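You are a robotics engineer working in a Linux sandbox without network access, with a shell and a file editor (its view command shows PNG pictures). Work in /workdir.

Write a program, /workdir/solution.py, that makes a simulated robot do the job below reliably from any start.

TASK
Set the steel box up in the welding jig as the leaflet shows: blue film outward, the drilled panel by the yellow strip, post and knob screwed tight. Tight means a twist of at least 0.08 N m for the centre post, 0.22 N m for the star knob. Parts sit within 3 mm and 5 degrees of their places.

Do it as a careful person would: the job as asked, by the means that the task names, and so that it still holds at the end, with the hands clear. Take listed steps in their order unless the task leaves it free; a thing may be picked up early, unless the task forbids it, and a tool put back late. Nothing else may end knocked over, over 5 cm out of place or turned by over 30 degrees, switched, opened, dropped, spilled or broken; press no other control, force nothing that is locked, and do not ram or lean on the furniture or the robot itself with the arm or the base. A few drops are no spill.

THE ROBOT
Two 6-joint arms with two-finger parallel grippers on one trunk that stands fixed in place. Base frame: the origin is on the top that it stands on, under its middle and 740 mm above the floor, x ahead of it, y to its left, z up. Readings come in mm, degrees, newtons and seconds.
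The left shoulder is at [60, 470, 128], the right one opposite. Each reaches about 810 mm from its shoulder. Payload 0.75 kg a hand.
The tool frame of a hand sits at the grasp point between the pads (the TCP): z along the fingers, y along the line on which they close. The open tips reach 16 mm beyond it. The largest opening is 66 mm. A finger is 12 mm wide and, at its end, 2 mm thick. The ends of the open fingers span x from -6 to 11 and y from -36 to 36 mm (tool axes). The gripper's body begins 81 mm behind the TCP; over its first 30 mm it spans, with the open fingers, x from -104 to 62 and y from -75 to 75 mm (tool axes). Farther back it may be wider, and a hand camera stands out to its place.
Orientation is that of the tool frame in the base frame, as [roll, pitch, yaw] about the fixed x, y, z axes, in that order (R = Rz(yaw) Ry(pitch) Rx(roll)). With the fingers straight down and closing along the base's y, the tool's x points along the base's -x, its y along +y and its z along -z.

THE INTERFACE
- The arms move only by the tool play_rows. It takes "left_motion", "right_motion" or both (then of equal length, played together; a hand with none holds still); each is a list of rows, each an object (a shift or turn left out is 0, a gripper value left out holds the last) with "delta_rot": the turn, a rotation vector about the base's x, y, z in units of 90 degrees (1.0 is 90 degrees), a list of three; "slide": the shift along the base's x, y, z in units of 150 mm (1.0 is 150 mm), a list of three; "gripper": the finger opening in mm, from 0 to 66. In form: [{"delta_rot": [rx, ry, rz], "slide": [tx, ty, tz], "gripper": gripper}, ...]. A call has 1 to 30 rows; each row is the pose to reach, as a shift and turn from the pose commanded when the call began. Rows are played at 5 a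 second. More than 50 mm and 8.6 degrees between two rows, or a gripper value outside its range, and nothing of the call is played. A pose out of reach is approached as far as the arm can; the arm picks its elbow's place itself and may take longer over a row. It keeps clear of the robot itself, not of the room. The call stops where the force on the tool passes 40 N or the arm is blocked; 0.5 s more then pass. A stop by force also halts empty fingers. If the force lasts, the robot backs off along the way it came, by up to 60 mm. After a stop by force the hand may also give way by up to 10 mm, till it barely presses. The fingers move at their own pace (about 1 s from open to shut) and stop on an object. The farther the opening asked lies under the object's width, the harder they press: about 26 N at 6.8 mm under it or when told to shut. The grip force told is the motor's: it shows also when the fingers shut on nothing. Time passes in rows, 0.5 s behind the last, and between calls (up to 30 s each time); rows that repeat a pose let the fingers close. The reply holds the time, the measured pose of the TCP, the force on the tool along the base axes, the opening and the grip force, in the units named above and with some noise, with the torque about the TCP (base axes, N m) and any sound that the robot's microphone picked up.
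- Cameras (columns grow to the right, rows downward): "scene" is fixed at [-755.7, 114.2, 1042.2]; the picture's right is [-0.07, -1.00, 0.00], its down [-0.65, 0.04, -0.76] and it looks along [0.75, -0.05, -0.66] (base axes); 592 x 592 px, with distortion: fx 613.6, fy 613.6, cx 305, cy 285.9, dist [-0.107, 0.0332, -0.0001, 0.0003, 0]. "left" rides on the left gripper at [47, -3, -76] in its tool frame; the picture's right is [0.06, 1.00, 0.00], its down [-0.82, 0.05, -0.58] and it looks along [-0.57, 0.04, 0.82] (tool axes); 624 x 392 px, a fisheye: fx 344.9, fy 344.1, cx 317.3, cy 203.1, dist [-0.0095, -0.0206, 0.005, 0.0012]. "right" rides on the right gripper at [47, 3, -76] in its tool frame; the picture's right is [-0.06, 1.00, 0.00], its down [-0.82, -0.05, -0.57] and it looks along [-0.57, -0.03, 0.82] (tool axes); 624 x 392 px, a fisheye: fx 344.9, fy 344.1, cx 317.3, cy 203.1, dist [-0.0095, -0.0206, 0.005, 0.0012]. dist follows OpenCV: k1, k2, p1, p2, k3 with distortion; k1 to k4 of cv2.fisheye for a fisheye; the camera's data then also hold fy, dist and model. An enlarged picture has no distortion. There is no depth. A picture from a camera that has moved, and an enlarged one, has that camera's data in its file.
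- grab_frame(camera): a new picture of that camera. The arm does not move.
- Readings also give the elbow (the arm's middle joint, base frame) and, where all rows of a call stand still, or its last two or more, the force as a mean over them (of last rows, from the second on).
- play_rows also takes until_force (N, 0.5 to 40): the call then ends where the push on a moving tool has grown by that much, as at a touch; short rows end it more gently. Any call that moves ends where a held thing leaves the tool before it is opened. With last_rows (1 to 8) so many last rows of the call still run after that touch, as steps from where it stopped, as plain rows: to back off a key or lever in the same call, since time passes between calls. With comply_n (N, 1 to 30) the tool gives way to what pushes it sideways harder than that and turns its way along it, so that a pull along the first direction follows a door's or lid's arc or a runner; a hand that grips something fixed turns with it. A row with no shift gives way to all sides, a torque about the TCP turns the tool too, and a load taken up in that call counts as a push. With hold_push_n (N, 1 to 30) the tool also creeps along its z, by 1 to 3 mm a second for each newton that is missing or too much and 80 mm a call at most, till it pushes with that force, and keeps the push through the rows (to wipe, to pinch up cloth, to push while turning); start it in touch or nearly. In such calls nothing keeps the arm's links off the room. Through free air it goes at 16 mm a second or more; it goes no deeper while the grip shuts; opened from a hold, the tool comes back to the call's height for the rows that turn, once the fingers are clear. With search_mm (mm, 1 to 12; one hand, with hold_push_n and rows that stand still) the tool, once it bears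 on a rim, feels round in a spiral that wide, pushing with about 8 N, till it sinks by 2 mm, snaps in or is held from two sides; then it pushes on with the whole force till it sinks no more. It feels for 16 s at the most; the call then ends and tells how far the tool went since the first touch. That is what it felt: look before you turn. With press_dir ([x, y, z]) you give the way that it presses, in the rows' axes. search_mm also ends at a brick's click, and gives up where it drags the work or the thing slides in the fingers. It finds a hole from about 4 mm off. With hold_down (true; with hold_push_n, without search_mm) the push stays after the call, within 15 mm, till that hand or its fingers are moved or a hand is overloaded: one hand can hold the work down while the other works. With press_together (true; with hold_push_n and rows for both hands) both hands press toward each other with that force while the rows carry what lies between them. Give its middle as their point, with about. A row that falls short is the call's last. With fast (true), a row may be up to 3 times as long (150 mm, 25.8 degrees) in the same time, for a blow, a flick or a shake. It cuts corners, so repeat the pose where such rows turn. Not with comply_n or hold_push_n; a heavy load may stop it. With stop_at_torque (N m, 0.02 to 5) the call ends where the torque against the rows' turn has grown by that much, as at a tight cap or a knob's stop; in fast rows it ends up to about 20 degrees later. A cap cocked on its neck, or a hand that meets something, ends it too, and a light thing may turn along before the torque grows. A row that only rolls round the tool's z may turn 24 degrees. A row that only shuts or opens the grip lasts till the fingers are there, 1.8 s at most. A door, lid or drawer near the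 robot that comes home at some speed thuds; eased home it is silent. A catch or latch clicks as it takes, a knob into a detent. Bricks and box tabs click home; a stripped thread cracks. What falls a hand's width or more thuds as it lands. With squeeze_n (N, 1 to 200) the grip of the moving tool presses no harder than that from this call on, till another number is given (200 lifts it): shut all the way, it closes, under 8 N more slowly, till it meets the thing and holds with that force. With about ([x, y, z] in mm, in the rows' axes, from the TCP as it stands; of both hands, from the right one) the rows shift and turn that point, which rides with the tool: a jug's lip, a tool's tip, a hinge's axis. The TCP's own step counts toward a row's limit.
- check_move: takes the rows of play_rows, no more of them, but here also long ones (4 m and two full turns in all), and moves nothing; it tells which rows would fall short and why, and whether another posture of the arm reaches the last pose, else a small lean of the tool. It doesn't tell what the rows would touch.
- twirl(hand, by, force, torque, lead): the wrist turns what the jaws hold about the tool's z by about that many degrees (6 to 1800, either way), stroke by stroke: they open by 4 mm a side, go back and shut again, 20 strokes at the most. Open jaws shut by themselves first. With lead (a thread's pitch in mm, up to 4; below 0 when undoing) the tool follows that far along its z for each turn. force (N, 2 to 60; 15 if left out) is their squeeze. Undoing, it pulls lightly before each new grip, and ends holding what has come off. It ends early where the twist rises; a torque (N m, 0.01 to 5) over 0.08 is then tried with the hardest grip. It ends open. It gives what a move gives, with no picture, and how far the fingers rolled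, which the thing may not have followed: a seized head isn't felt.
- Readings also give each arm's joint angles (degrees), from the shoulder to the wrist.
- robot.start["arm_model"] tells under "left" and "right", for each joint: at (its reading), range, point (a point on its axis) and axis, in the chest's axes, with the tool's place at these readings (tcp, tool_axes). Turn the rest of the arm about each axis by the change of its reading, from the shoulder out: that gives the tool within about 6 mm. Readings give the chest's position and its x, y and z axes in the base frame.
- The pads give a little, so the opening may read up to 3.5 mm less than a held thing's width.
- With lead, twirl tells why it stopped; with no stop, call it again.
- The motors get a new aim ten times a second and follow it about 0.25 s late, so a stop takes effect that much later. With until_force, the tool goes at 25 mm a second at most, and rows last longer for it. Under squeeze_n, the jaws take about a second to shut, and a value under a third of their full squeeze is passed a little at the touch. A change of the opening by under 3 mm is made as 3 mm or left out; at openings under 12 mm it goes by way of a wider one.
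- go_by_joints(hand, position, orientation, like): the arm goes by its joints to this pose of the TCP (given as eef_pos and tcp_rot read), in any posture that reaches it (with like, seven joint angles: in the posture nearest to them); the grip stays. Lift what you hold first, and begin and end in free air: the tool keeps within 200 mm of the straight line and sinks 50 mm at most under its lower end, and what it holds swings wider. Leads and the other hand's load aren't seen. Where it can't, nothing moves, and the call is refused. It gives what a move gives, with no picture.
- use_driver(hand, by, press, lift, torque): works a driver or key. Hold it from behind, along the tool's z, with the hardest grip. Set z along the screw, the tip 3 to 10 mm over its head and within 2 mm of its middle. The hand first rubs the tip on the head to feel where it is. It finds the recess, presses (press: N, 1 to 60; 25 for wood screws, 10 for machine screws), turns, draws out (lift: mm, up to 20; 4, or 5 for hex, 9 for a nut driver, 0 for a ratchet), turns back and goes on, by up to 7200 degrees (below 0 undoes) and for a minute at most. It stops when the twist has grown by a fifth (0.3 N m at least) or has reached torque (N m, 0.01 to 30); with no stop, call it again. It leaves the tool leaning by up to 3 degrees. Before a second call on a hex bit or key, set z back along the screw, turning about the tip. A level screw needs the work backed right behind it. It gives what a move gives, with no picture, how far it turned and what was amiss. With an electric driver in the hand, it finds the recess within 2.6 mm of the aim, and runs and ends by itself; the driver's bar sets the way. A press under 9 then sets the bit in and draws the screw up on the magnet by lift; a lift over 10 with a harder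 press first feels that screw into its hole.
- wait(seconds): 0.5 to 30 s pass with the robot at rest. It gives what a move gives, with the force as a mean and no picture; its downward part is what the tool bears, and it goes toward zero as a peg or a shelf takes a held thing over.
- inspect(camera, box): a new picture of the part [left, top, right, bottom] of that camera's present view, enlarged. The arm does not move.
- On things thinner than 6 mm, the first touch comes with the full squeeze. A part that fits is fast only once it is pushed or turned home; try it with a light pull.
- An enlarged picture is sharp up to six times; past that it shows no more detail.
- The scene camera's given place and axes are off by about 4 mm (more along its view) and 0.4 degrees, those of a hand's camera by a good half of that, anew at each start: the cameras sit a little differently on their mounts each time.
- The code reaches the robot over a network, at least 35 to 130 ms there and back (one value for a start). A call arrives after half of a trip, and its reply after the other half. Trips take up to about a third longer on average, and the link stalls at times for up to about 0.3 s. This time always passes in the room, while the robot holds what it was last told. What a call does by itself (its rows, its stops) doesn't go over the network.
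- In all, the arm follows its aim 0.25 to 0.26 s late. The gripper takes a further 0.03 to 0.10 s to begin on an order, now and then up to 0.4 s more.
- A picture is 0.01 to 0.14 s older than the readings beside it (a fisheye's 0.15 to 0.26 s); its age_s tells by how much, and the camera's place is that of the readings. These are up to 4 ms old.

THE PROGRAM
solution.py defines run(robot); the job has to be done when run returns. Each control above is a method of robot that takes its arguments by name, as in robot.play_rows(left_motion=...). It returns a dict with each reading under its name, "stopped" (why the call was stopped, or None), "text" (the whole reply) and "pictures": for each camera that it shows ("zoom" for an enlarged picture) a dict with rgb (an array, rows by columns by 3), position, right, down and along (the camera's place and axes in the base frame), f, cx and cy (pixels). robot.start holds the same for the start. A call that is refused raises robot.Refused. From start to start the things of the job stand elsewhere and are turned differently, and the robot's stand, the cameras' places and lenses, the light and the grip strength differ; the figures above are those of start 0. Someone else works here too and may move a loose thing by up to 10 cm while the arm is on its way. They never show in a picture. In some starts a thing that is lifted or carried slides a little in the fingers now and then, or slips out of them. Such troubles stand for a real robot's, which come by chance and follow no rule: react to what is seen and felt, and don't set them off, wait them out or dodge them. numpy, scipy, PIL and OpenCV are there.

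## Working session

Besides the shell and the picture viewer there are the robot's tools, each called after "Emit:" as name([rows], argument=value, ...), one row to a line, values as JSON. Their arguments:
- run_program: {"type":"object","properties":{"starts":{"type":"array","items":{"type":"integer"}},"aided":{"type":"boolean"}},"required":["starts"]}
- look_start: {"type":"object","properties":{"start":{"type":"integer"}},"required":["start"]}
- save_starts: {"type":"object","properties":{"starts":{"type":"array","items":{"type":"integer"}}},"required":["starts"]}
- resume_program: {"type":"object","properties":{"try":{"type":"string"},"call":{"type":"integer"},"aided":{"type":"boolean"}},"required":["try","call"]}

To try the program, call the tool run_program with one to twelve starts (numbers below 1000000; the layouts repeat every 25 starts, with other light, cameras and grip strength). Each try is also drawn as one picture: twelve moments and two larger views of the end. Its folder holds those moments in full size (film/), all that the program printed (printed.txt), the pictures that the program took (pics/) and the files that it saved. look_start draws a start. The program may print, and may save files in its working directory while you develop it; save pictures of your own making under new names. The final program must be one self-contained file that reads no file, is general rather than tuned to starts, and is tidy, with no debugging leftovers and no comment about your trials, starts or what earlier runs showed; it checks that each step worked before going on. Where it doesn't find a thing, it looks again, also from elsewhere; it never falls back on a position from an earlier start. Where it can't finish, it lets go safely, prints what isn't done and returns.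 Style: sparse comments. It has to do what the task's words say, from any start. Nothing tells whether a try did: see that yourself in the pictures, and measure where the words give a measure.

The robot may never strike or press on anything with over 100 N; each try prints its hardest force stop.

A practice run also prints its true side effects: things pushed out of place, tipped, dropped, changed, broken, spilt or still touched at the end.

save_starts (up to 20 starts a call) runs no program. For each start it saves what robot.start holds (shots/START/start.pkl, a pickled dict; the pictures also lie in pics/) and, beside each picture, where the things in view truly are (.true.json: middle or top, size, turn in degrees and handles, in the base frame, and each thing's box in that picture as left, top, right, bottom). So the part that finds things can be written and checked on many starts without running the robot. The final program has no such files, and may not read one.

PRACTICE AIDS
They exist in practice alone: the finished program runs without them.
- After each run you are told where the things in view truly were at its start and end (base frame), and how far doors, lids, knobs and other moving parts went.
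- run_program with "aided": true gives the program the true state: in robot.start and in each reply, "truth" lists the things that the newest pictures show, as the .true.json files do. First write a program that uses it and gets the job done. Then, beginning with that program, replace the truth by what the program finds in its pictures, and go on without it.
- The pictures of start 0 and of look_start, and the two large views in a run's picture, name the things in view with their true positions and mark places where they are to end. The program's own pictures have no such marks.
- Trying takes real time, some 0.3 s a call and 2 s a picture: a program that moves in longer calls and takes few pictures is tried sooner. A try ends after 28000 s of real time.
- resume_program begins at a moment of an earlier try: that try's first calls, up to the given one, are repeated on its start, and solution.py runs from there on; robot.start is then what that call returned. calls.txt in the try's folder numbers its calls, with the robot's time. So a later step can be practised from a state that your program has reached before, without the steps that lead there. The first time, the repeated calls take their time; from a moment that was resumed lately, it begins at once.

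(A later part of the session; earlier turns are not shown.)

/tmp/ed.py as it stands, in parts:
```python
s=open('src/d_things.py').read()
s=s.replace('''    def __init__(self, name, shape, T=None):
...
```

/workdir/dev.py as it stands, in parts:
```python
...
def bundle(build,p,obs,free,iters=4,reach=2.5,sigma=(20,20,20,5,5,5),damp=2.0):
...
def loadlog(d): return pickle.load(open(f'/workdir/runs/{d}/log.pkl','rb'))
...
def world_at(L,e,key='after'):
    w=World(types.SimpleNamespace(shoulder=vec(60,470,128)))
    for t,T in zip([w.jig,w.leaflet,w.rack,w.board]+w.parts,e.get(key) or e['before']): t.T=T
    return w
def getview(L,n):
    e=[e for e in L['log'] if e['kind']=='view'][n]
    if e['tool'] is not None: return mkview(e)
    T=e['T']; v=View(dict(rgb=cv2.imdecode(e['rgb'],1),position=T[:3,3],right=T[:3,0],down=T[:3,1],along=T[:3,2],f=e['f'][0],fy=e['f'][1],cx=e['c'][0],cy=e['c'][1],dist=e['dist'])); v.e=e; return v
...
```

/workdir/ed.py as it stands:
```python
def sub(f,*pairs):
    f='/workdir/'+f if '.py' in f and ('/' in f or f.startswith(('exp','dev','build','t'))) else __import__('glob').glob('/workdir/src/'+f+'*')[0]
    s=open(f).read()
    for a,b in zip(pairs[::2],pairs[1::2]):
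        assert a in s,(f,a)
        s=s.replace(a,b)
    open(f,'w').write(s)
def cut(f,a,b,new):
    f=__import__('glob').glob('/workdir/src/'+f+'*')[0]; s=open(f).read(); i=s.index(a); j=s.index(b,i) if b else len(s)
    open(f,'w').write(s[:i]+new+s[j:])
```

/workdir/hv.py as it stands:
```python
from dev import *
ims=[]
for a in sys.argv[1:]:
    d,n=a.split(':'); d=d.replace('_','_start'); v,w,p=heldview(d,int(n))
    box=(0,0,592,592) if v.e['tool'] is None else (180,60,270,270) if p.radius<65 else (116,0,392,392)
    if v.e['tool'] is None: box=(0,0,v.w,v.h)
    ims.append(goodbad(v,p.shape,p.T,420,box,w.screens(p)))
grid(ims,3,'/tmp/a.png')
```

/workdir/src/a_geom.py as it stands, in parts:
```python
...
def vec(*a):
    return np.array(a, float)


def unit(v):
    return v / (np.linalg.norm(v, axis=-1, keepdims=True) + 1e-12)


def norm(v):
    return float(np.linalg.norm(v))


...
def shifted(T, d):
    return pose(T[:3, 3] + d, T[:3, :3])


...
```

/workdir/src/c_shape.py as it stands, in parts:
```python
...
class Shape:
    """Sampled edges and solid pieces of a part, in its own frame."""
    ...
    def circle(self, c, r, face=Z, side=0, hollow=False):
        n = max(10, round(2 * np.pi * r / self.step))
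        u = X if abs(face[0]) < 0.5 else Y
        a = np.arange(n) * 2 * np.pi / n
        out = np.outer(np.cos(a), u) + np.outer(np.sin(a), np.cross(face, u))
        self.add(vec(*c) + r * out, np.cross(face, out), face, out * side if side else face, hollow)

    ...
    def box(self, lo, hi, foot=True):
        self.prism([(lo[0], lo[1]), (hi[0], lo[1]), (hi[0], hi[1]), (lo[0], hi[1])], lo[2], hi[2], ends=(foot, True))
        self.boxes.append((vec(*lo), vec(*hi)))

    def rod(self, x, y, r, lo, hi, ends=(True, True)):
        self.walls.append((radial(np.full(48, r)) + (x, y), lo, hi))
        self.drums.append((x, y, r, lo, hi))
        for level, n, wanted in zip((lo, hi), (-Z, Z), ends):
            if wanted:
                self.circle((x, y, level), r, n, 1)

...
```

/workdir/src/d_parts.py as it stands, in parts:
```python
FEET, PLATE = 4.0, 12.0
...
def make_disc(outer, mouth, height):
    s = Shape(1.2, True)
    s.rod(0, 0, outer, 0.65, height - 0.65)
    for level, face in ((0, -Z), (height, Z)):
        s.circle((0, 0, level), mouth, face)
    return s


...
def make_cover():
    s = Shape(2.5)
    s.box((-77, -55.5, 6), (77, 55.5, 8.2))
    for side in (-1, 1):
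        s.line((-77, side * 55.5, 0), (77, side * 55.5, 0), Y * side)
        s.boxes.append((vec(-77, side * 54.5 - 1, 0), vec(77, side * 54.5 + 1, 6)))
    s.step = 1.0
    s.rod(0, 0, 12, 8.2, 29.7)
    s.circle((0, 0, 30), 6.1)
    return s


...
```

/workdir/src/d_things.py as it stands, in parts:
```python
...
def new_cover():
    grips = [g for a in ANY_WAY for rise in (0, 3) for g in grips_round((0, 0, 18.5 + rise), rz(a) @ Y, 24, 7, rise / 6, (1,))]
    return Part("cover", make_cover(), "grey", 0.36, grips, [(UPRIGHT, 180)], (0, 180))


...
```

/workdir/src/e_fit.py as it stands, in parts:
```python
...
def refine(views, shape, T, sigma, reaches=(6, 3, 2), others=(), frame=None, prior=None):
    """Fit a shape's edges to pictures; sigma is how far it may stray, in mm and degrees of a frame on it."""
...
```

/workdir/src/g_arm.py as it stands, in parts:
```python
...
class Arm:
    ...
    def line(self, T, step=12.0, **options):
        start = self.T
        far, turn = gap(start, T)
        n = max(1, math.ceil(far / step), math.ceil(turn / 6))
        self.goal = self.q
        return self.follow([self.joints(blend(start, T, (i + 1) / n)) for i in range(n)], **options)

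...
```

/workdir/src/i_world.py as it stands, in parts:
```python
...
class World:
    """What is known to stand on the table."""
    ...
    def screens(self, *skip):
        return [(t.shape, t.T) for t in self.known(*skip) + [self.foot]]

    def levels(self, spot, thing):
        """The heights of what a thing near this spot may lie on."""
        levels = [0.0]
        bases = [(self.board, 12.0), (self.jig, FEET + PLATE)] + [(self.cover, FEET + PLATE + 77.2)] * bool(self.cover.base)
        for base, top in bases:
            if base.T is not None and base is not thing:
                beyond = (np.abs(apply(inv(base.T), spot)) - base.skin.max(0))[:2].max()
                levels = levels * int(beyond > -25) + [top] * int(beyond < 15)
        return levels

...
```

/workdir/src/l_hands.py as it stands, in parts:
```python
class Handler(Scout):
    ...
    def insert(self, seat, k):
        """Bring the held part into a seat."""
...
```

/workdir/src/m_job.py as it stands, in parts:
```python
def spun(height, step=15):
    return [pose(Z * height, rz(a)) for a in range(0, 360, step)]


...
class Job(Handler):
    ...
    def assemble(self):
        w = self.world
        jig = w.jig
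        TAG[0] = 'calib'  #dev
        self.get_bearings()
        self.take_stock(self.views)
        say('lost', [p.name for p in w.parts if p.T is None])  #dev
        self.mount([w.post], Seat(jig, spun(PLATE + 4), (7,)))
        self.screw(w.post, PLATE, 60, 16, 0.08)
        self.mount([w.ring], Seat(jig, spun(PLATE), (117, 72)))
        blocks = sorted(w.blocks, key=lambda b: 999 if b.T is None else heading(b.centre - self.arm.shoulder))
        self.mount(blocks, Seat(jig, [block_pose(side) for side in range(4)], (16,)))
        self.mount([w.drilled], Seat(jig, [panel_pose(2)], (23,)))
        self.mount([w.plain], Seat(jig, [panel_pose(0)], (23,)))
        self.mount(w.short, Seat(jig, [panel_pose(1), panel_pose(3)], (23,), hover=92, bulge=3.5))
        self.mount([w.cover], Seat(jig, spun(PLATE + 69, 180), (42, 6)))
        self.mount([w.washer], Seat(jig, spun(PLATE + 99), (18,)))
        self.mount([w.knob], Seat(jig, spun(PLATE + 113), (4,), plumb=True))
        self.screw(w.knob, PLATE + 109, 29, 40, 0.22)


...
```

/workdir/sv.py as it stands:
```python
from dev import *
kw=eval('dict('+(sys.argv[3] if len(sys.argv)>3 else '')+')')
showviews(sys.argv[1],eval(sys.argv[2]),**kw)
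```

Emit:
run_program(starts=[9,0,11], aided=true)

```text
start 9: the program ran to its end; ended at 1346 s after 973 calls; force stops 0; side effects: none; picture: runs/027_start9/film.png
truly, at the start (base frame, mm): slotted block middle [109.0, -6.0, 14.0], turned -64.0 degrees; drilled side panel middle [485.0, 537.0, 45.0], turned -54.0 degrees; slotted block middle [131.0, 147.0, 14.0], turned -120.0 degrees; short side panel middle [448.0, 510.0, 45.0], turned -54.0 degrees; slotted block middle [127.0, 302.0, 14.0], turned -102.0 degrees; long side panel middle [522.0, 564.0, 45.0], turned -54.0 degrees; slotted block middle [344.0, 15.0, 14.0], turned -156.0 degrees; short side panel middle [411.0, 483.0, 45.0], turned -54.0 degrees; purge ring middle [502.0, 204.0, 7.0], turned 30.0 degrees; top cover middle [169.0, -145.0, 15.0], turned -110.0 degrees; thrust washer middle [738.0, 320.0, 5.0], turned -77.0 degrees; centre post middle [717.0, 458.0, 70.0], turned -138.0 degrees; star knob middle [532.0, 289.0, 12.0], turned -135.0 degrees; panel rack middle [467.0, 524.0, 14.0], turned -144.0 degrees; leaflet middle [572.0, 41.0, 133.0], turned -135.0 degrees; peg board middle [661.0, 408.0, 12.0], turned -138.0 degrees
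truly, at the end (base frame, mm): slotted block middle [377.0, 313.0, 30.0], turned 136.0 degrees; drilled side panel middle [279.0, 287.0, 56.0], turned -135.0 degrees; slotted block middle [271.0, 295.0, 30.0], turned -135.0 degrees; short side panel middle [261.0, 197.0, 56.0], turned -45.0 degrees; slotted block middle [253.0, 189.0, 30.0], turned -45.0 degrees; slotted block middle [359.0, 207.0, 30.0], turned 46.0 degrees; short side panel middle [369.0, 304.0, 56.0], turned 135.0 degrees; purge ring middle [315.0, 250.0, 23.0], turned -44.0 degrees; top cover middle [315.0, 251.0, 98.0], turned -135.0 degrees; thrust washer middle [315.0, 250.0, 118.0], turned -139.0 degrees; centre post middle [315.0, 251.0, 74.0], turned 92.0 degrees; star knob middle [315.0, 251.0, 135.0], turned 115.0 degrees; leaflet middle [572.0, 41.0, 133.0], turned -135.0 degrees; panel rack middle [467.0, 524.0, 14.0], turned -144.0 degrees
315 v24 TROUBLE the purge ring was missed
1342 v108 DONE
real 913 s, sim 1346 s

start 0: the program ran to its end; ended at 1502 s after 1387 calls; force stops 0; side effects: none; picture: runs/027_start0/film.png
truly, at the start (base frame, mm): slotted block middle [422.0, 146.0, 14.0], turned -1.0 degrees; drilled side panel middle [454.0, 492.0, 45.0], turned -62.0 degrees; slotted block middle [344.0, 56.0, 14.0], turned -148.0 degrees; short side panel middle [413.0, 470.0, 45.0], turned -62.0 degrees; slotted block middle [92.0, 115.0, 14.0], turned 55.0 degrees; long side panel middle [495.0, 513.0, 45.0], turned -62.0 degrees; slotted block middle [214.0, 63.0, 14.0], turned -154.0 degrees; short side panel middle [373.0, 449.0, 45.0], turned -62.0 degrees; purge ring middle [659.0, 492.0, 7.0], turned 42.0 degrees; top cover middle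 [153.0, -81.0, 15.0], turned -31.0 degrees; thrust washer middle [778.0, 344.0, 5.0], turned 162.0 degrees; centre post middle [584.0, 421.0, 70.0], turned -106.0 degrees; star knob middle [528.0, 199.0, 12.0], turned 160.0 degrees; panel rack middle [434.0, 481.0, 14.0], turned -152.0 degrees; peg board middle [563.0, 349.0, 12.0], turned -106.0 degrees; leaflet middle [601.0, 101.0, 133.0], turned -137.0 degrees
truly, at the end (base frame, mm): slotted block middle [345.0, 227.0, 37.0], turned 44.0 degrees; drilled side panel middle [454.0, 492.0, 45.0], turned -62.0 degrees; slotted block middle [271.0, 295.0, 30.0], turned -134.0 degrees; short side panel middle [413.0, 470.0, 45.0], turned -62.0 degrees; slotted block middle [253.0, 189.0, 30.0], turned -45.0 degrees; long side panel middle [495.0, 513.0, 45.0], turned -62.0 degrees; slotted block middle [376.0, 313.0, 30.0], turned 136.0 degrees; short side panel middle [373.0, 449.0, 45.0], turned -62.0 degrees; purge ring middle [314.0, 251.0, 23.0], turned -153.0 degrees; top cover middle [153.0, -81.0, 15.0], turned -31.0 degrees; thrust washer middle [778.0, 344.0, 5.0], turned 162.0 degrees; centre post middle [315.0, 251.0, 74.0], turned 123.0 degrees; star knob middle [528.0, 199.0, 12.0], turned 160.0 degrees; leaflet middle [601.0, 101.0, 133.0], turned -137.0 degrees; peg board middle [562.0, 349.0, 12.0], turned -105.0 degrees; panel rack middle [434.0, 481.0, 14.0], turned -152.0 degrees
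441 v45 TROUBLE the arm was stopped on its way
455 v48 TROUBLE not in place slotted block
516 v69 TROUBLE the slotted block is not to be found
524 v72 TROUBLE not in place slotted block
585 v93 TROUBLE the slotted block is not to be found
593 v96 TROUBLE not in place slotted block
654 v117 TROUBLE the slotted block is not to be found
662 v120 TROUBLE not in place slotted block
724 v141 TROUBLE the slotted block is not to be found
732 v144 TROUBLE not in place slotted block
793 v165 TROUBLE the slotted block is not to be found
801 v168 TROUBLE not in place slotted block
863 v189 TROUBLE the slotted block is not to be found
870 v192 TROUBLE not in place slotted block
932 v213 TROUBLE the slotted block is not to be found
940 v216 TROUBLE not in place slotted block
1002 v237 TROUBLE the slotted block is not to be found
1010 v240 TROUBLE not in place slotted block
1072 v261 TROUBLE the slotted block is not to be found
1080 v264 TROUBLE not in place slotted block
1142 v285 TROUBLE the slotted block is not to be found
1150 v288 TROUBLE not in place slotted block
1212 v309 TROUBLE the slotted block is not to be found
1220 v312 TROUBLE not in place slotted block
1282 v333 TROUBLE the slotted block is not to be found
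1290 v336 TROUBLE not in place slotted block
1352 v357 TROUBLE the slotted block is not to be found
1360 v360 TROUBLE not in place slotted block
1422 v381 TROUBLE the slotted block is not to be found
1430 v384 TROUBLE not in place slotted block
1492 v405 TROUBLE the slotted block is not to be found
1500 v408 TROUBLE not in place slotted block
Not finished: the slotted block cannot be brought to its place
real 971 s, sim 1502 s

start 11: the program ran to its end; ended at 1085 s after 686 calls; force stops 0; side effects: none; picture: runs/027_start11/film.png
truly, at the start (base frame, mm): slotted block middle [404.0, 124.0, 14.0], turned 86.0 degrees; drilled side panel middle [526.0, 539.0, 45.0], turned -38.0 degrees; slotted block middle [80.0, 206.0, 14.0], turned -29.0 degrees; short side panel middle [498.0, 503.0, 45.0], turned -38.0 degrees; slotted block middle [159.0, 70.0, 14.0], turned -97.0 degrees; long side panel middle [555.0, 576.0, 45.0], turned -38.0 degrees; slotted block middle [289.0, -1.0, 14.0], turned -117.0 degrees; short side panel middle [469.0, 467.0, 45.0], turned -38.0 degrees; purge ring middle [755.0, 519.0, 7.0], turned 163.0 degrees; top cover middle [201.0, -185.0, 15.0], turned 136.0 degrees; thrust washer middle [761.0, 294.0, 5.0], turned 109.0 degrees; centre post middle [678.0, 468.0, 70.0], turned -133.0 degrees; star knob middle [481.0, 302.0, 12.0], turned 90.0 degrees; leaflet middle [540.0, 9.0, 133.0], turned -137.0 degrees; panel rack middle [512.0, 521.0, 14.0], turned -128.0 degrees; peg board middle [627.0, 413.0, 12.0], turned -133.0 degrees
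truly, at the end (base frame, mm): slotted block middle [359.0, 207.0, 30.0], turned 46.0 degrees; drilled side panel middle [279.0, 287.0, 56.0], turned -135.0 degrees; slotted block middle [377.0, 313.0, 30.0], turned 135.0 degrees; short side panel middle [261.0, 197.0, 56.0], turned -45.0 degrees; slotted block middle [270.0, 296.0, 30.0], turned -135.0 degrees; short side panel middle [369.0, 305.0, 56.0], turned 135.0 degrees; purge ring middle [314.0, 251.0, 23.0], turned 180.0 degrees; top cover middle [315.0, 250.0, 98.0], turned -134.0 degrees; thrust washer middle [761.0, 294.0, 5.0], turned 109.0 degrees; centre post middle [315.0, 251.0, 74.0], turned 100.0 degrees; star knob middle [481.0, 302.0, 12.0], turned 90.0 degrees; peg board middle [627.0, 413.0, 12.0], turned -133.0 degrees; panel rack middle [512.0, 521.0, 14.0], turned -128.0 degrees
306 v28 TROUBLE the purge ring does not go home
361 v33 TROUBLE the purge ring does not go home
877 v104 TROUBLE the washer cannot be taken where it lies
903 v107 TROUBLE the washer cannot be taken where it lies
924 v110 TROUBLE the washer cannot be taken where it lies
946 v113 TROUBLE the washer cannot be taken where it lies
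967 v116 TROUBLE the washer cannot be taken where it lies
988 v119 TROUBLE the washer cannot be taken where it lies
1010 v122 TROUBLE the washer cannot be taken where it lies
1031 v125 TROUBLE the washer cannot be taken where it lies
1053 v128 TROUBLE the washer cannot be taken where it lies
1075 v131 TROUBLE the washer cannot be taken where it lies
Not finished: the washer cannot be brought to its place
real 745 s, sim 1085 s
```

```bash
cd /workdir
grep -E "rolled|wrench|opened|centred|TRUTH (centre|star)|check (star|centre)" runs/027_start9/say.txt | sed 's/\[(\[315.0, 251.0, //' | cut -c1-150 | awk 'NR>12'
```

```text
224 v22 rolled True 129.57 0.07 14.90 [-0.1 0.1 0.7 0.1 0.1 0.0] 75.0], 171.0, 0)]
226 v22 opened 2.78 False 75.0], 171.0, 0)]
238 v22 centred [-0.3 0.4 -0.1 0.2 0.2 -0.2] 75.0], 171.0, 0)]
245 v22 rolled False -33.51 -0.11 14.90 [0.1 0.0 0.1 0.2 -0.0 -0.2] 74.0], 93.0, 0)]
248 v22 wrench -30.68 -29.51 0.16 14.90 74.0], 93.0, 0)]
252 v22 wrench -26.75 -25.51 0.18 14.90 74.0], 92.0, 0)]
255 v22 wrench -23.01 -21.51 0.14 14.90 74.0], 92.0, 0)]
258 v22 wrench -18.58 -17.51 0.09 14.60 74.0], 92.0, 0)]
262 v22 wrench -14.64 -13.51 0.11 14.90 74.0], 92.0, 0)]
265 v22 wrench -10.51 -9.51 0.14 14.90 74.0], 92.0, 0)]
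268 v22 wrench -6.62 -5.51 0.14 14.90 74.0], 92.0, 0)]
271 v22 wrench -2.55 -1.51 0.10 14.90 74.0], 92.0, 0)]
275 v22 wrench 0.92 2.49 0.16 14.90 74.0], 92.0, 0)]
276 v22 opened 3.08 True 74.0], 92.0, 0)]
   TRUTH centre post [315.0 251.0 74.0] y92 t0
279 v23 check centre post 0.86 323 [-0.1 -0.6 0.5 -0.1 -0.1 -0.0] loose 0.86 332 [-0.1 -0.5 1.8 0.4 -0.1 -0.0]
   TRUTH star knob [315.0 251.0 142.0] y-149 t0
943 v107 check star knob 0.78 125 [0.0 -0.2 0.0 0.1 0.1 0.7] loose 0.89 142 [-0.4 0.4 0.0 2.0 1.6 0.7]
956 v107 centred [0.3 -0.5 -0.1 -0.4 -0.3 0.2] 142.0], -149.0, 0)]
971 v107 rolled True 129.58 0.08 35.00 [1.1 -0.0 0.7 -0.3 -0.4 0.1] 141.0], -54.0, 0)]
972 v107 opened 0.74 False 141.0], -54.0, 0)]
979 v107 centred [0.2 -0.2 0.2 -0.4 -0.3 0.2] 141.0], -54.0, 0)]
992 v107 rolled True 129.21 0.12 35.00 [1.2 -0.1 1.0 -0.4 -0.4 0.1] 141.0], 67.0, 0)]
994 v107 opened 1.40 False 141.0], 67.0, 0)]
1005 v107 centred [0.3 -0.1 0.3 -0.3 -0.2 -0.1] 141.0], 67.0, 0)]
1016 v107 rolled True 129.75 0.08 35.00 [1.0 -0.1 1.1 -0.3 -0.3 0.1] 140.0], -174.0, 0)]
1018 v107 opened 2.07 False 140.0], -174.0, 0)]
1026 v107 centred [-0.2 -0.0 0.9 -0.3 0.0 0.2] 140.0], -174.0, 0)]
1038 v107 rolled True 129.62 0.11 35.00 [1.3 0.1 1.5 -0.4 -0.4 0.2] 139.0], -54.0, 0)]
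1039 v107 opened 2.73 False 139.0], -54.0, 0)]
1047 v107 centred [0.3 0.3 0.5 -0.2 -0.1 0.5] 139.0], -54.0, 0)]
1059 v107 rolled True 129.63 0.07 35.00 [0.2 -0.2 1.2 -0.1 -0.1 0.0] 138.0], 66.0, 0)]
1062 v107 wrench 133.84 134.00 0.05 35.00 138.0], 62.0, 0)]
1065 v107 wrench 137.39 138.00 0.09 35.00 138.0], 59.0, 0)]
1069 v107 wrench 141.23 142.00 0.10 35.00 138.0], 55.0, 0)]
1072 v107 wrench 145.31 146.00 0.09 35.00 138.0], 51.0, 0)]
1075 v107 wrench 149.37 150.00 0.11 35.00 138.0], 47.0, 0)]
1079 v107 wrench 153.89 154.00 0.08 35.00 138.0], 42.0, 0)]
1082 v107 wrench 157.79 158.00 0.06 35.00 138.0], 38.0, 0)]
1085 v107 wrench 161.03 162.00 0.10 35.00 138.0], 35.0, 0)]
1088 v107 wrench 165.67 166.00 0.02 35.00 138.0], 30.0, 0)]
1090 v107 opened 3.50 False 138.0], 30.0, 0)]
1106 v107 centred [-0.2 0.1 0.3 -0.0 0.1 -0.1] 138.0], 30.0, 0)]
1118 v107 rolled True 129.38 0.11 35.00 [0.5 -0.2 0.8 -0.1 -0.1 0.1] 137.0], 127.0, 0)]
1121 v107 wrench 133.31 134.00 0.08 35.00 137.0], 123.0, 0)]
1124 v107 wrench 137.63 138.00 0.09 35.00 137.0], 118.0, 0)]
1128 v107 wrench 141.59 142.00 0.05 35.00 137.0], 114.0, 0)]
1131 v107 wrench 145.34 146.00 0.10 35.00 137.0], 111.0, 0)]
1134 v107 wrench 149.43 150.00 0.07 35.00 137.0], 106.0, 0)]
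1138 v107 wrench 153.57 154.00 0.07 35.00 137.0], 102.0, 0)]
1141 v107 wrench 157.43 158.00 0.11 35.00 137.0], 98.0, 0)]
1144 v107 wrench 161.87 162.00 0.08 35.00 137.0], 94.0, 0)]
1148 v107 wrench 165.57 166.00 0.07 35.00 137.0], 90.0, 0)]
1149 v107 opened 4.33 False 137.0], 90.0, 0)]
1159 v107 centred [0.2 -0.0 -0.1 -0.1 -0.0 0.2] 137.0], 90.0, 0)]
1171 v107 rolled True 129.98 0.08 35.00 [0.8 -0.2 0.8 -0.1 -0.1 0.1] 136.0], -174.0, 0)]
1175 v107 wrench 133.56 134.00 0.05 35.00 136.0], -177.0, 0)]
1178 v107 wrench 137.55 138.00 0.08 35.00 136.0], 179.0, 0)]
1181 v107 wrench 141.51 142.00 0.08 35.00 136.0], 175.0, 0)]
1185 v107 wrench 145.61 146.00 0.06 35.00 136.0], 171.0, 0)]
1188 v107 wrench 149.82 150.00 0.07 35.00 136.0], 166.0, 0)]
1191 v107 wrench 153.95 154.00 0.10 35.00 136.0], 162.0, 0)]
1195 v107 wrench 157.52 158.00 0.13 35.00 136.0], 159.0, 0)]
1198 v107 wrench 161.87 162.00 0.09 35.00 136.0], 154.0, 0)]
1201 v107 wrench 165.67 166.00 0.11 35.00 136.0], 151.0, 0)]
1203 v107 opened 5.16 False 136.0], 151.0, 0)]
1212 v107 centred [0.0 -0.4 -0.2 -0.1 -0.0 0.4] 136.0], 151.0, 0)]
1225 v107 rolled True 129.92 0.06 35.00 [0.9 -0.1 0.9 -0.1 -0.2 0.0] 135.0], -113.0, 0)]
1229 v107 wrench 133.72 134.00 0.07 35.00 135.0], -117.0, 0)]
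1232 v107 wrench 137.72 138.00 0.12 35.00 135.0], -121.0, 0)]
1235 v107 wrench 141.81 142.00 0.07 35.00 135.0], -125.0, 0)]
1238 v107 wrench 145.66 146.00 0.09 35.00 135.0], -129.0, 0)]
1242 v107 wrench 149.64 150.00 0.10 35.00 135.0], -133.0, 0)]
1245 v107 wrench 153.73 154.00 0.07 35.00 135.0], -137.0, 0)]
1248 v107 wrench 157.77 158.00 0.11 35.00 135.0], -141.0, 0)]
1252 v107 wrench 161.65 162.00 0.09 35.00 135.0], -145.0, 0)]
1255 v107 wrench 165.66 166.00 0.11 35.00 135.0], -149.0, 0)]
1256 v107 opened 6.00 False 135.0], -149.0, 0)]
1265 v107 centred [0.0 0.2 0.2 0.1 0.1 0.7] 135.0], -149.0, 0)]
1269 v107 rolled False -110.68 -0.19 35.00 [1.0 0.1 0.1 -0.0 -0.2 0.1] 135.0], -172.0, 0)]
1272 v107 wrench -107.42 -106.68 0.12 35.00 135.0], -175.0, 0)]
1275 v107 wrench -103.29 -102.68 0.11 35.00 135.0], -179.0, 0)]
1279 v107 wrench -99.25 -98.68 0.13 35.00 135.0], 177.0, 0)]
1282 v107 wrench -95.85 -94.68 0.19 35.00 135.0], 173.0, 0)]
1285 v107 wrench -91.39 -90.68 0.13 35.00 135.0], 169.0, 0)]
1288 v107 wrench -87.37 -86.68 0.14 35.00 135.0], 165.0, 0)]
1292 v107 wrench -83.91 -82.68 0.16 35.00 135.0], 161.0, 0)]
1295 v107 wrench -79.79 -78.68 0.17 35.00 135.0], 157.0, 0)]
1298 v107 wrench -75.57 -74.68 0.18 35.00 135.0], 153.0, 0)]
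1300 v107 opened 6.16 False 135.0], 153.0, 0)]
1305 v107 centred [0.1 -0.5 0.1 -0.2 0.0 0.3] 135.0], 153.0, 0)]
1308 v107 rolled False -132.29 -0.23 35.00 [1.0 -0.2 0.3 -0.1 -0.1 0.2] 135.0], 150.0, 0)]
1311 v107 wrench -129.42 -128.29 0.16 35.00 135.0], 147.0, 0)]
1314 v107 wrench -125.48 -124.29 0.20 35.00 135.0], 143.0, 0)]
1318 v107 wrench -121.58 -120.29 0.17 35.00 135.0], 139.0, 0)]
1321 v107 wrench -117.71 -116.29 0.19 35.00 135.0], 135.0, 0)]
1324 v107 wrench -113.67 -112.29 0.27 35.00 135.0], 131.0, 0)]
1328 v107 wrench -109.86 -108.29 0.22 35.00 135.0], 127.0, 0)]
1331 v107 wrench -105.94 -104.29 0.23 35.00 135.0], 124.0, 0)]
1334 v107 wrench -101.71 -100.29 0.23 35.00 135.0], 119.0, 0)]
1337 v107 wrench -97.80 -96.29 0.24 35.00 135.0], 115.0, 0)]
1339 v107 opened 6.26 True 135.0], 115.0, 0)]
   TRUTH star knob [315.0 251.0 135.0] y115 t0
1342 v108 check star knob 0.70 111 [-0.3 -0.1 -0.4 0.0 -0.1 0.7] loose 0.92 146 [-0.1 -0.3 -3.0 -0.1 -2.2 0.6]
```

View /workdir/runs/027_start9/film.png

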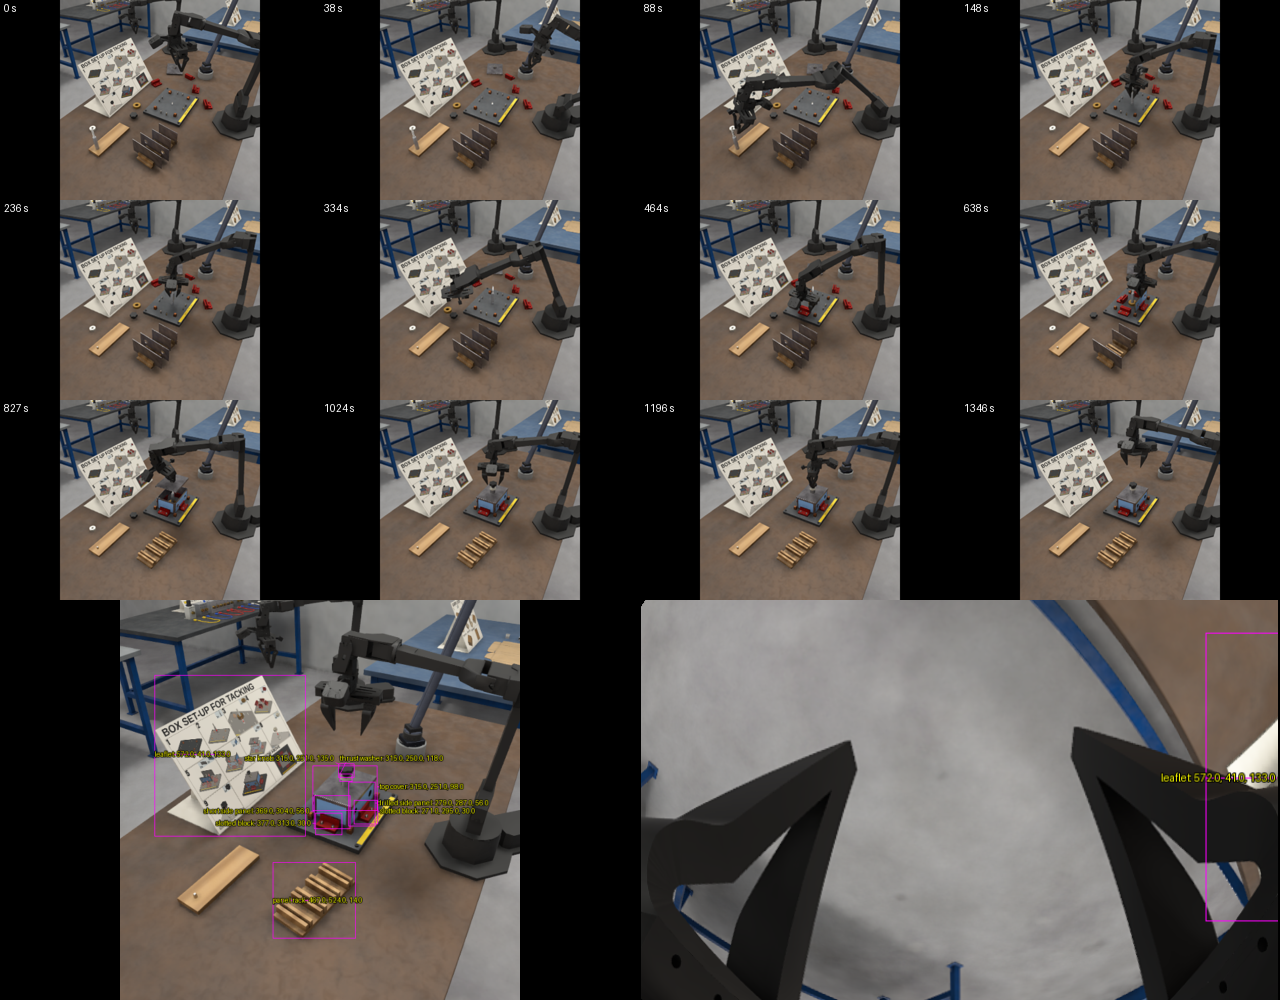

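```bash
cd /workdir && for s in 0 11; do grep -E "opened.*True|TRUTH centre" runs/027_start$s/say.txt | cut -c1-100; grep wrench runs/027_start$s/say.txt | awk '{printf "%s:%s ", $6, $11}'; echo; done; grep -E "check (cover|washer|purge)|landed" runs/027_start9/say.txt | cut -c1-170; echo; awk '$1>=284 && $1<=365' runs/027_start11/say.txt | grep -v -E "creep|anchor|go " | cut -c1-150; awk '$1>=420 && $1<=470' runs/027_start0/say.txt | cut -c1-200
```

```text
   TRUTH centre post [315.0 251.0 78.0] y120 t0
249 v22 opened 3.10 True [([315.0, 251.0, 74.0], 119.0, 0)]
   TRUTH centre post [315.0 251.0 74.0] y119 t0
   TRUTH centre post [315.0 251.0 74.0] y123 t0
0.18:127.0, 0.19:124.0, 0.20:120.0, 0.20:119.0, 0.19:119.0, 0.19:119.0, 0.18:119.0, 0.17:119.0, 0.22:119.0, 
   TRUTH centre post [315.0 251.0 78.0] y93 t0
242 v21 opened 3.03 True [([315.0, 251.0, 74.0], 100.0, 0)]
   TRUTH centre post [315.0 251.0 74.0] y100 t0
0.14:110.0, 0.15:107.0, 0.16:105.0, 0.18:102.0, 0.23:100.0, 
122 v21 landed 1.00 [-0.1 0.1 0.8 -0.2 0.1 0.1]
384 v30 landed 0.50 [0.1 -0.4 0.2 -0.4 0.1 0.4]
389 v31 check purge ring 0.96 140 [0.4 -0.6 -0.1 -0.0 0.0 0.0] loose 0.97 129 [0.7 -1.6 -0.7 -0.7 -0.2 -0.0]
464 v37 landed 0.10 [0.4 0.6 -0.1 -0.1 -0.3 0.5]
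506 v42 landed -0.50 [-0.9 0.6 -0.4 1.2 0.4 0.4]
548 v48 landed -0.60 [-0.2 0.1 -0.5 -0.3 -0.7 0.2]
591 v53 landed -0.10 [0.0 -0.0 -0.1 -0.9 0.0 0.1]
639 v61 landed 0.50 [1.1 0.5 0.6 0.0 0.0 0.3]
688 v70 landed 0.90 [0.4 -0.0 0.2 -1.1 -0.1 0.3]
748 v79 landed 0.60 [0.7 -0.6 0.1 -1.4 1.0 0.3]
796 v88 landed 0.20 [-0.5 -0.2 0.1 -1.0 -0.7 0.1]
848 v95 landed -0.20 [-0.2 0.7 -2.2 1.0 -0.0 0.7]
854 v97 check cover 0.77 556 [-0.2 -0.0 -0.5 0.1 0.0 0.5] loose 0.77 554 [-0.2 -0.0 -0.5 0.1 0.0 0.5]
895 v101 landed 0.20 [0.0 -0.2 -0.4 -0.2 0.7 -0.3]
900 v102 check washer 0.98 141 [-0.5 -0.0 -0.6 0.0 -0.0 -0.0] loose 0.98 140 [0.1 -0.1 -1.3 -0.1 -0.4 0.0]
937 v106 landed 0.60 [-0.6 -0.1 0.7 -0.1 1.7 -0.1]

285 v26 in hand purge ring 0.67 133 [0.1 0.0 -0.2 0.2 -0.1 -0.2]
291 v26 at gate 117 0 0 [0.1 -0.2 0.2 0.1 -0.1 0.4]
296 v27 in hand purge ring 0.72 130 [0.0 0.4 -0.1 -0.0 -0.0 0.0]
300 v27 at gate 72 0 0 [0.2 0.1 0.2 -0.1 -0.8 0.1]
306 v28 in hand purge ring 0.87 83 [-1.7 -0.3 3.2 -0.0 -1.1 0.0]
306 v28 landed 0.60 [4.1 0.7 -0.6 0.3 -1.7 0.8]
309 v28 recover 41.20 True
314 v29 in hand purge ring 0.67 133 [1.8 0.1 -3.8 -0.3 1.4 0.2]
317 v30 in hand purge ring 0.66 133 [0.0 -0.3 0.2 0.5 0.2 -0.5]
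328 v31 in hand purge ring 0.66 133 [-0.0 0.2 0.1 -0.3 0.0 0.3]
336 v31 at gate 117 0 0 [-0.2 -0.2 0.1 -0.3 -0.0 -0.1]
343 v32 in hand purge ring 0.69 125 [-0.0 -0.2 0.1 0.0 -0.1 -0.0]
348 v32 at gate 72 0 0 [0.2 0.1 0.0 -0.2 0.1 -0.3]
361 v33 in hand purge ring 0.83 78 [-1.6 0.2 3.2 0.2 -0.8 -0.1]
361 v33 landed 1.10 [3.7 1.2 -0.4 -0.2 -1.5 -0.1]
363 v33 recover 41.20 True
420 v42 creep -0.29 2.67 [-0.9 0.3 -0.6 -0.5 -0.8 -0.6]
420 v43 anchor 0.83 614 [-1.3 0.1 -0.1 -0.1 0.1 0.1]
420 v43 in hand slotted block 0.86 182 [1.0 -0.0 -0.2 -0.1 -0.7 0.2]
420 v43 landed -0.40 [0.4 -0.4 -0.6 0.3 0.0 0.6]
425 v44 anchor 0.89 1130 [-1.3 0.2 0.1 -0.1 0.0 0.1]
425 v44 check slotted block 1.00 235 [0.3 -0.1 -0.4 0.1 0.1 0.6] loose 1.00 236 [0.3 -0.1 -0.5 0.3 0.1 0.6]
425 v44 MOUNTED slotted block
425 v44 plan slotted block(420,148,13.3 t0 y180) cost 3.3 width 18 opening 34 lean 29 [-50.3 32.3 95.0 37.3 37.1 -74.6]
425 v44 go 1
429 v45 review slotted block(420,148,13.3 t0 y180) 0.97 273 [-0.1 0.0 -0.3 -0.2 0.1 -0.1]
429 v45 review leaflet(597,104,131.0 t0 y-137) 0.72 28 [-1.2 -0.5 0.3 0.0 0.1 0.2]
429 v45 review star knob(524,201,11.4 t180 y41) 0.85 87 [3.5 1.5 1.1 0.0 0.1 0.7]
433 v45 creep 0.12 1.98 [1.3 0.4 -0.2 -0.5 1.1 0.0]
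434 v45 creep 0.22 1.77 [1.1 -0.7 0.2 0.5 0.5 -0.2]
435 v45 at grip [0.3 0.4 -0.2 0.6 0.7 0.3]
436 v45 gripped 17.20 [-0.6 0.1 -0.7 0.6 1.0 0.0]
438 v45 lifted [0.8 -1.5 0.7 0.1 -0.2 -0.8] 17.20
438 v45 go 2
441 v45 REPLY stopped in row 12 (left hand): the held thing left the tool; the commanded pose is now the measured one stopped in row 12 (left hand): the held thing left the tool; the commanded pose is
441 v45 TROUBLE the arm was stopped on its way
444 v45 recover 28.00 False
447 v46 anchor 0.90 1010 [-0.1 -0.2 0.3 -0.1 -0.0 0.1]
447 v46 check slotted block 0.19 21 [-0.0 -0.4 0.0 0.0 0.0 -0.1] loose 0.44 30 [0.8 -0.8 -14.6 1.1 -0.7 -0.2]
447 v46 go 1
450 v47 anchor 0.87 1409 [-0.0 -0.1 -0.1 -0.2 -0.0 0.0]
450 v47 check slotted block 0.31 79 [0.5 -1.0 -0.1 0.1 0.0 -0.4] loose 0.36 81 [0.6 -0.1 -3.7 1.5 -0.6 -1.0]
450 v47 go 1
455 v48 anchor 0.89 1426 [-0.1 -0.1 -0.2 -0.3 -0.0 -0.1]
455 v48 check slotted block 0.22 56 [-0.1 1.0 0.1 -0.1 -0.0 -0.2] loose 0.41 114 [-1.4 0.5 2.3 2.9 -1.4 1.0]
455 v48 TROUBLE not in place slotted block
455 v48 go 1
458 v49 go 1
461 v50 go 1
467 v51 go 1
```

```bash
cd /workdir && grep -n -B3 -A1 "TRUTH centre post.*y123" runs/027_start0/say.txt | cut -c1-120; python3 hv.py 027_11:26 027_11:29 027_9:99
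```

```text
198-425 v44 MOUNTED slotted block
199-425 v44 plan slotted block(420,148,13.3 t0 y180) cost 3.3 width 18 opening 34 lean 29 [-50.3 32.3 95.0 37.3 37.1 -74
200-425 v44 go 1
201:   TRUTH centre post [315.0 251.0 74.0] y123 t0
202-429 v45 review slotted block(420,148,13.3 t0 y180) 0.97 273 [-0.1 0.0 -0.3 -0.2 0.1 -0.1]
```

View /tmp/a.png

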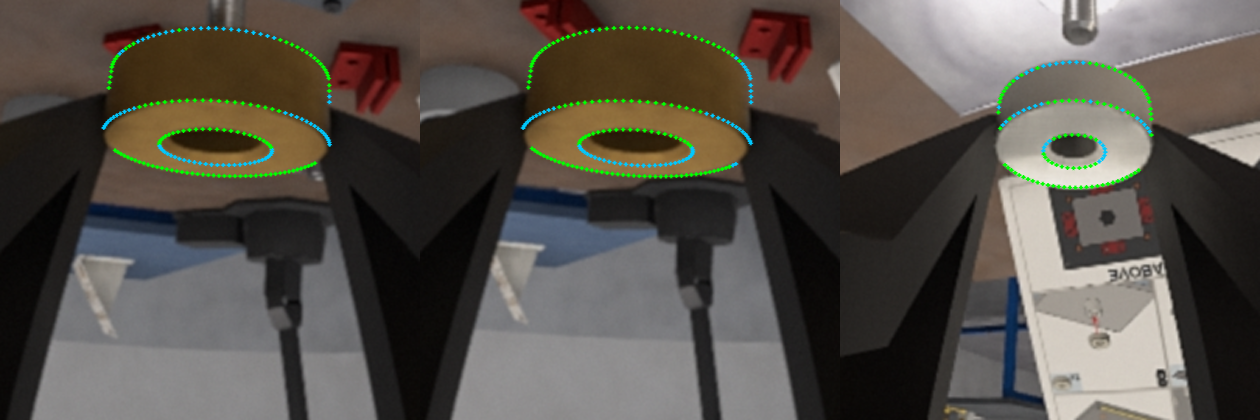

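```bash
cd /workdir && cat > t35.py <<'EOF'
from dev import *
runs=['026_start0','026_start2','026_start9','027_start0','027_start9','027_start11']
def collect(idx):
    out=[]
    for d in runs:
        L=loadlog(d); es=[e for e in L['log'] if e['kind']=='view']
        for n,e in enumerate(es):
            if e.get('after') is None: continue
            name=World(types.SimpleNamespace(shoulder=vec(60,470,128))).parts[idx].name if n==0 or 'name' not in dir() else name
            if e['tag']!=name: continue
            w=world_at(L,e); p=w.parts[idx]
            if p.T is None: continue
            v=getview(L,n)
            if norm(p.centre-v.T[:3,3])<260 or e['tool'] is None: out.append([v,p.T,w.screens(p),e['held'] is not None,d[-2:]+':%d'%n])
    return out
if __name__=='__main__':
  for idx,(outer,mouth,h) in ((1,(21,10.45,14)),(11,(15,5.85,10))):
    obs=collect(idx)
    def mk(a,b,m,bore=None):
        s=Shape(1.2,True); s.rod(0,0,outer,0.65,h-0.65,(False,False)); s.drums[0]=(0,0,outer-0.5,1.6 if bore else .65,h-(1.6 if bore else .65))
        for lv,f in ((b,-Z),(h-b,Z)): s.circle((0,0,lv),outer-a,f,1)
        for lv,f in ((0,-Z),(h,Z)):
            if m: s.circle((0,0,lv),m,f)
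        if bore:
            for lv,f in ((1.45,-Z),(h-1.45,Z)): s.circle((0,0,lv),mouth-1.45,f,-1,True)
        return s
    for name,sh in (('old',make_disc(outer,mouth,h)),('mid',mk(.3,.3,mouth)),('face',mk(.65,0,mouth)),('mid nomouth',mk(.3,.3,0)),('mid bore',mk(.3,.3,0,1)),('mid both',mk(.3,.3,mouth,1)),('.15.4 bore',mk(.15,.4,0,1))):
        sh_,dd=[],[]
        for v,T,oth,held,tag in obs:
            if not held: continue
            f=refine([v],sh,T,(3,3,3,2,2,2),(5,4,3,2),oth); sh_.append(f.share)
            ray=unit(T[:3,3]-v.T[:3,3]); g=[refine([v],sh,shifted(f.T,ray*k),(3,3,3,2,2,2),(11,7,4,3,2),oth) for k in (-4,4)]
            dd.append([(x.T[:3,3]-f.T[:3,3])@ray for x in g]+[(f.T[:3,3]-T[:3,3])@ray])
        dd=np.array(dd); print(idx,name,len(sh_),'share %.2f min %.2f'%(np.mean(sh_),np.min(sh_)),'rms',np.sqrt((dd**2).mean(0)),'mean',dd.mean(0))
EOF
python3 t35.py
```

```text
1 old 45 share 0.74 min 0.64 rms [0.15 0.72 0.68] mean [-0.09  0.21 -0.06]
1 mid 45 share 0.85 min 0.73 rms [0.24 0.34 0.78] mean [-0.1   0.12  0.02]
1 face 45 share 0.81 min 0.66 rms [0.12 0.13 1.2 ] mean [-0.09  0.06 -0.45]
1 mid nomouth 45 share 0.89 min 0.81 rms [0.15 0.12 1.06] mean [-0.08  0.07 -0.09]
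1 mid bore 45 share 0.83 min 0.74 rms [0.24 0.19 1.08] mean [-0.11  0.04  0.05]
1 mid both 45 share 0.81 min 0.69 rms [0.24 0.33 0.82] mean [-0.1   0.12  0.13]
1 .15.4 bore 45 share 0.78 min 0.69 rms [0.32 0.25 0.95] mean [-0.13  0.03  0.17]
11 old 3 share 0.79 min 0.75 rms [0.1  0.08 0.91] mean [-0.09  0.08 -0.84]
11 mid 3 share 0.84 min 0.81 rms [0.16 0.17 0.76] mean [-0.15  0.15 -0.62]
11 face 3 share 0.81 min 0.79 rms [0.11 0.07 1.54] mean [-0.11  0.06 -1.53]
11 mid nomouth 3 share 0.87 min 0.85 rms [0.07 0.23 0.7 ] mean [-0.03  0.19 -0.46]
11 mid bore 3 share 0.88 min 0.85 rms [0.12 0.27 0.82] mean [-0.11  0.2  -0.56]
11 mid both 3 share 0.85 min 0.83 rms [0.15 0.06 0.83] mean [-0.15  0.05 -0.69]
11 .15.4 bore 3 share 0.83 min 0.79 rms [0.08 0.07 0.5 ] mean [-0.08  0.07 -0.41]
```

```bash
cd /workdir && cat > t36.py <<'EOF'
from t35 import *
obs=collect(10); print([o[4] for o in obs])
def build(p):
    s = Shape(2.5)
    s.box((-p['a'], -p['b'], p['u']), (p['a'], p['b'], p['t']))
    for side in (-1, 1):
        s.line((-p['a'], side * p['b'], 0), (p['a'], side * p['b'], 0), Y * side)
        s.boxes.append((vec(-77, side * 54.5 - 1, 0), vec(77, side * 54.5 + 1, 6)))
    s.step = 1.0
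    s.rod(0, 0, p['r'], p['t'], p['h'])
    s.circle((0, 0, p['h']+.3), p['m'])
    return s
for p in (dict(a=77,b=55.5,u=6,t=8.2,r=12,h=29.7,m=6.1),dict(a=77,b=55.5,u=8,t=10,r=12,h=29.7,m=6.1)):
    bundle(build,p,[o[:3] for o in obs],list(p),iters=4,sigma=(3,3,3,1,1,1))
EOF
python3 t36.py
```

```text
['t9:90', 't9:91', 't9:92', 't9:93', 't9:94', 't9:95', 't9:96', 't9:91', 't9:92', 't9:93', 't9:94', 't9:95', 't9:96', '11:98', '11:99', '11:100', '11:101', '11:102', '11:103']
0 0.777 {'a': 77.15, 'b': 55.47, 'u': 6.0, 't': 8.17, 'r': 11.85, 'h': 29.81, 'm': 6.1}
1 0.856 {'a': 77.28, 'b': 55.47, 'u': 6.0, 't': 8.08, 'r': 11.77, 'h': 29.96, 'm': 6.08}
2 0.867 {'a': 77.4, 'b': 55.52, 'u': 6.0, 't': 7.94, 'r': 11.73, 'h': 30.12, 'm': 6.07}
3 0.869 {'a': 77.52, 'b': 55.61, 'u': 6.0, 't': 7.74, 'r': 11.69, 'h': 30.31, 'm': 6.05}
0 0.824 {'a': 77.19, 'b': 55.53, 'u': 8.0, 't': 9.74, 'r': 11.89, 'h': 30.12, 'm': 6.14}
1 0.865 {'a': 77.33, 'b': 55.59, 'u': 8.0, 't': 9.42, 'r': 11.78, 'h': 30.6, 'm': 6.11}
2 0.875 {'a': 77.51, 'b': 55.65, 'u': 8.0, 't': 9.02, 'r': 11.65, 'h': 31.22, 'm': 6.06}
3 0.881 {'a': 77.66, 'b': 55.71, 'u': 8.0, 't': 8.68, 'r': 11.55, 'h': 31.75, 'm': 6.01}
```

```bash
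cd /workdir && cat > /tmp/p3.py <<'EOF'
import sys; sys.path.insert(0,'/workdir')
from ed import *
sub('d_parts','''    s.rod(0, 0, outer, 0.65, height - 0.65)
    for level, face in ((0, -Z), (height, Z)):
        s.circle((0, 0, level), mouth, face)
''','''    s.rod(0, 0, outer, 0.65, height - 0.65, (False, False))
    for level, face in ((0, -Z), (height, Z)):
        s.circle(Z * level - 0.3 * face, outer - 0.3, face, 1)
        s.circle(Z * level, mouth, face)
''','s.box((-77, -55.5, 6), (77, 55.5, 8.2))','s.box((-77.2, -55.5, 8), (77.2, 55.5, 9.9))','side * 54.5 + 1, 6)))','side * 54.5 + 1, 8)))','s.rod(0, 0, 12, 8.2, 29.7)','s.rod(0, 0, 11.85, 9.9, 29.9)','s.circle((0, 0, 30), 6.1)','s.circle((0, 0, 30.2), 6.1)')
sub('d_things','(0, 0, 18.5 + rise)','(0, 0, 19.5 + rise)')
sub('i_world','FEET + PLATE + 77.2','FEET + PLATE + 77')
sub('m_job','spun(PLATE + 69, 180), (42, 6)','spun(PLATE + 67, 180), (42, 8)','spun(PLATE + 99), (18,)','spun(PLATE + 97), (20,)','PLATE + 113','PLATE + 114','PLATE + 109','PLATE + 107')
EOF
python3 /tmp/p3.py; grep "TRUTH slotted" runs/027_start0/say.txt | tail -2; python3 sv.py 027_start0 "[46,47,48,50]" "size=620,cols=2,plain=True"; awk '$1>=865 && $1<=905' runs/027_start11/say.txt | cut -c1-150
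```

```text
   TRUTH slotted block [271.0 295.0 30.0] y-134 t0
   TRUTH slotted block [345.0 227.0 37.0] y44 t90
870 v101 at gate 6 0 0 [0.6 -0.6 0.1 -0.1 -0.2 0.1]
871 v101 creep 0.44 2.54 [-0.2 0.2 -0.8 -0.8 -0.7 0.3]
872 v101 creep -0.14 3.01 [-0.6 0.6 -0.3 -0.9 -0.8 0.3]
872 v102 anchor 0.93 178 [-0.3 0.8 -0.1 -0.0 0.1 0.2]
872 v102 in hand cover 0.93 159 [-0.2 0.1 -0.0 1.0 -0.1 -0.6]
872 v102 landed -0.70 [-0.1 0.7 -0.8 -1.6 0.6 0.6]
877 v103 anchor 0.93 415 [-0.4 0.1 -0.3 -0.1 -0.0 0.2]
877 v104 afar 0.83 1267 [3.4 0.5 -2.7 -0.1 0.2 -0.2]
877 v104 check cover 0.73 526 [0.3 0.8 -0.7 0.1 -0.1 0.9] loose 0.69 476 [0.8 0.8 -0.7 0.1 0.6 1.0]
877 v104 MOUNTED cover
877 v104 TROUBLE the washer cannot be taken where it lies
877 v104 recover 33.70 False
887 v104 go 1
894 v105 go 1
897 v106 go 1
903 v107 found washer(785,307,9.8 t23 y2)
903 v107 TROUBLE the washer cannot be taken where it lies
903 v107 recover 65.70 False
```

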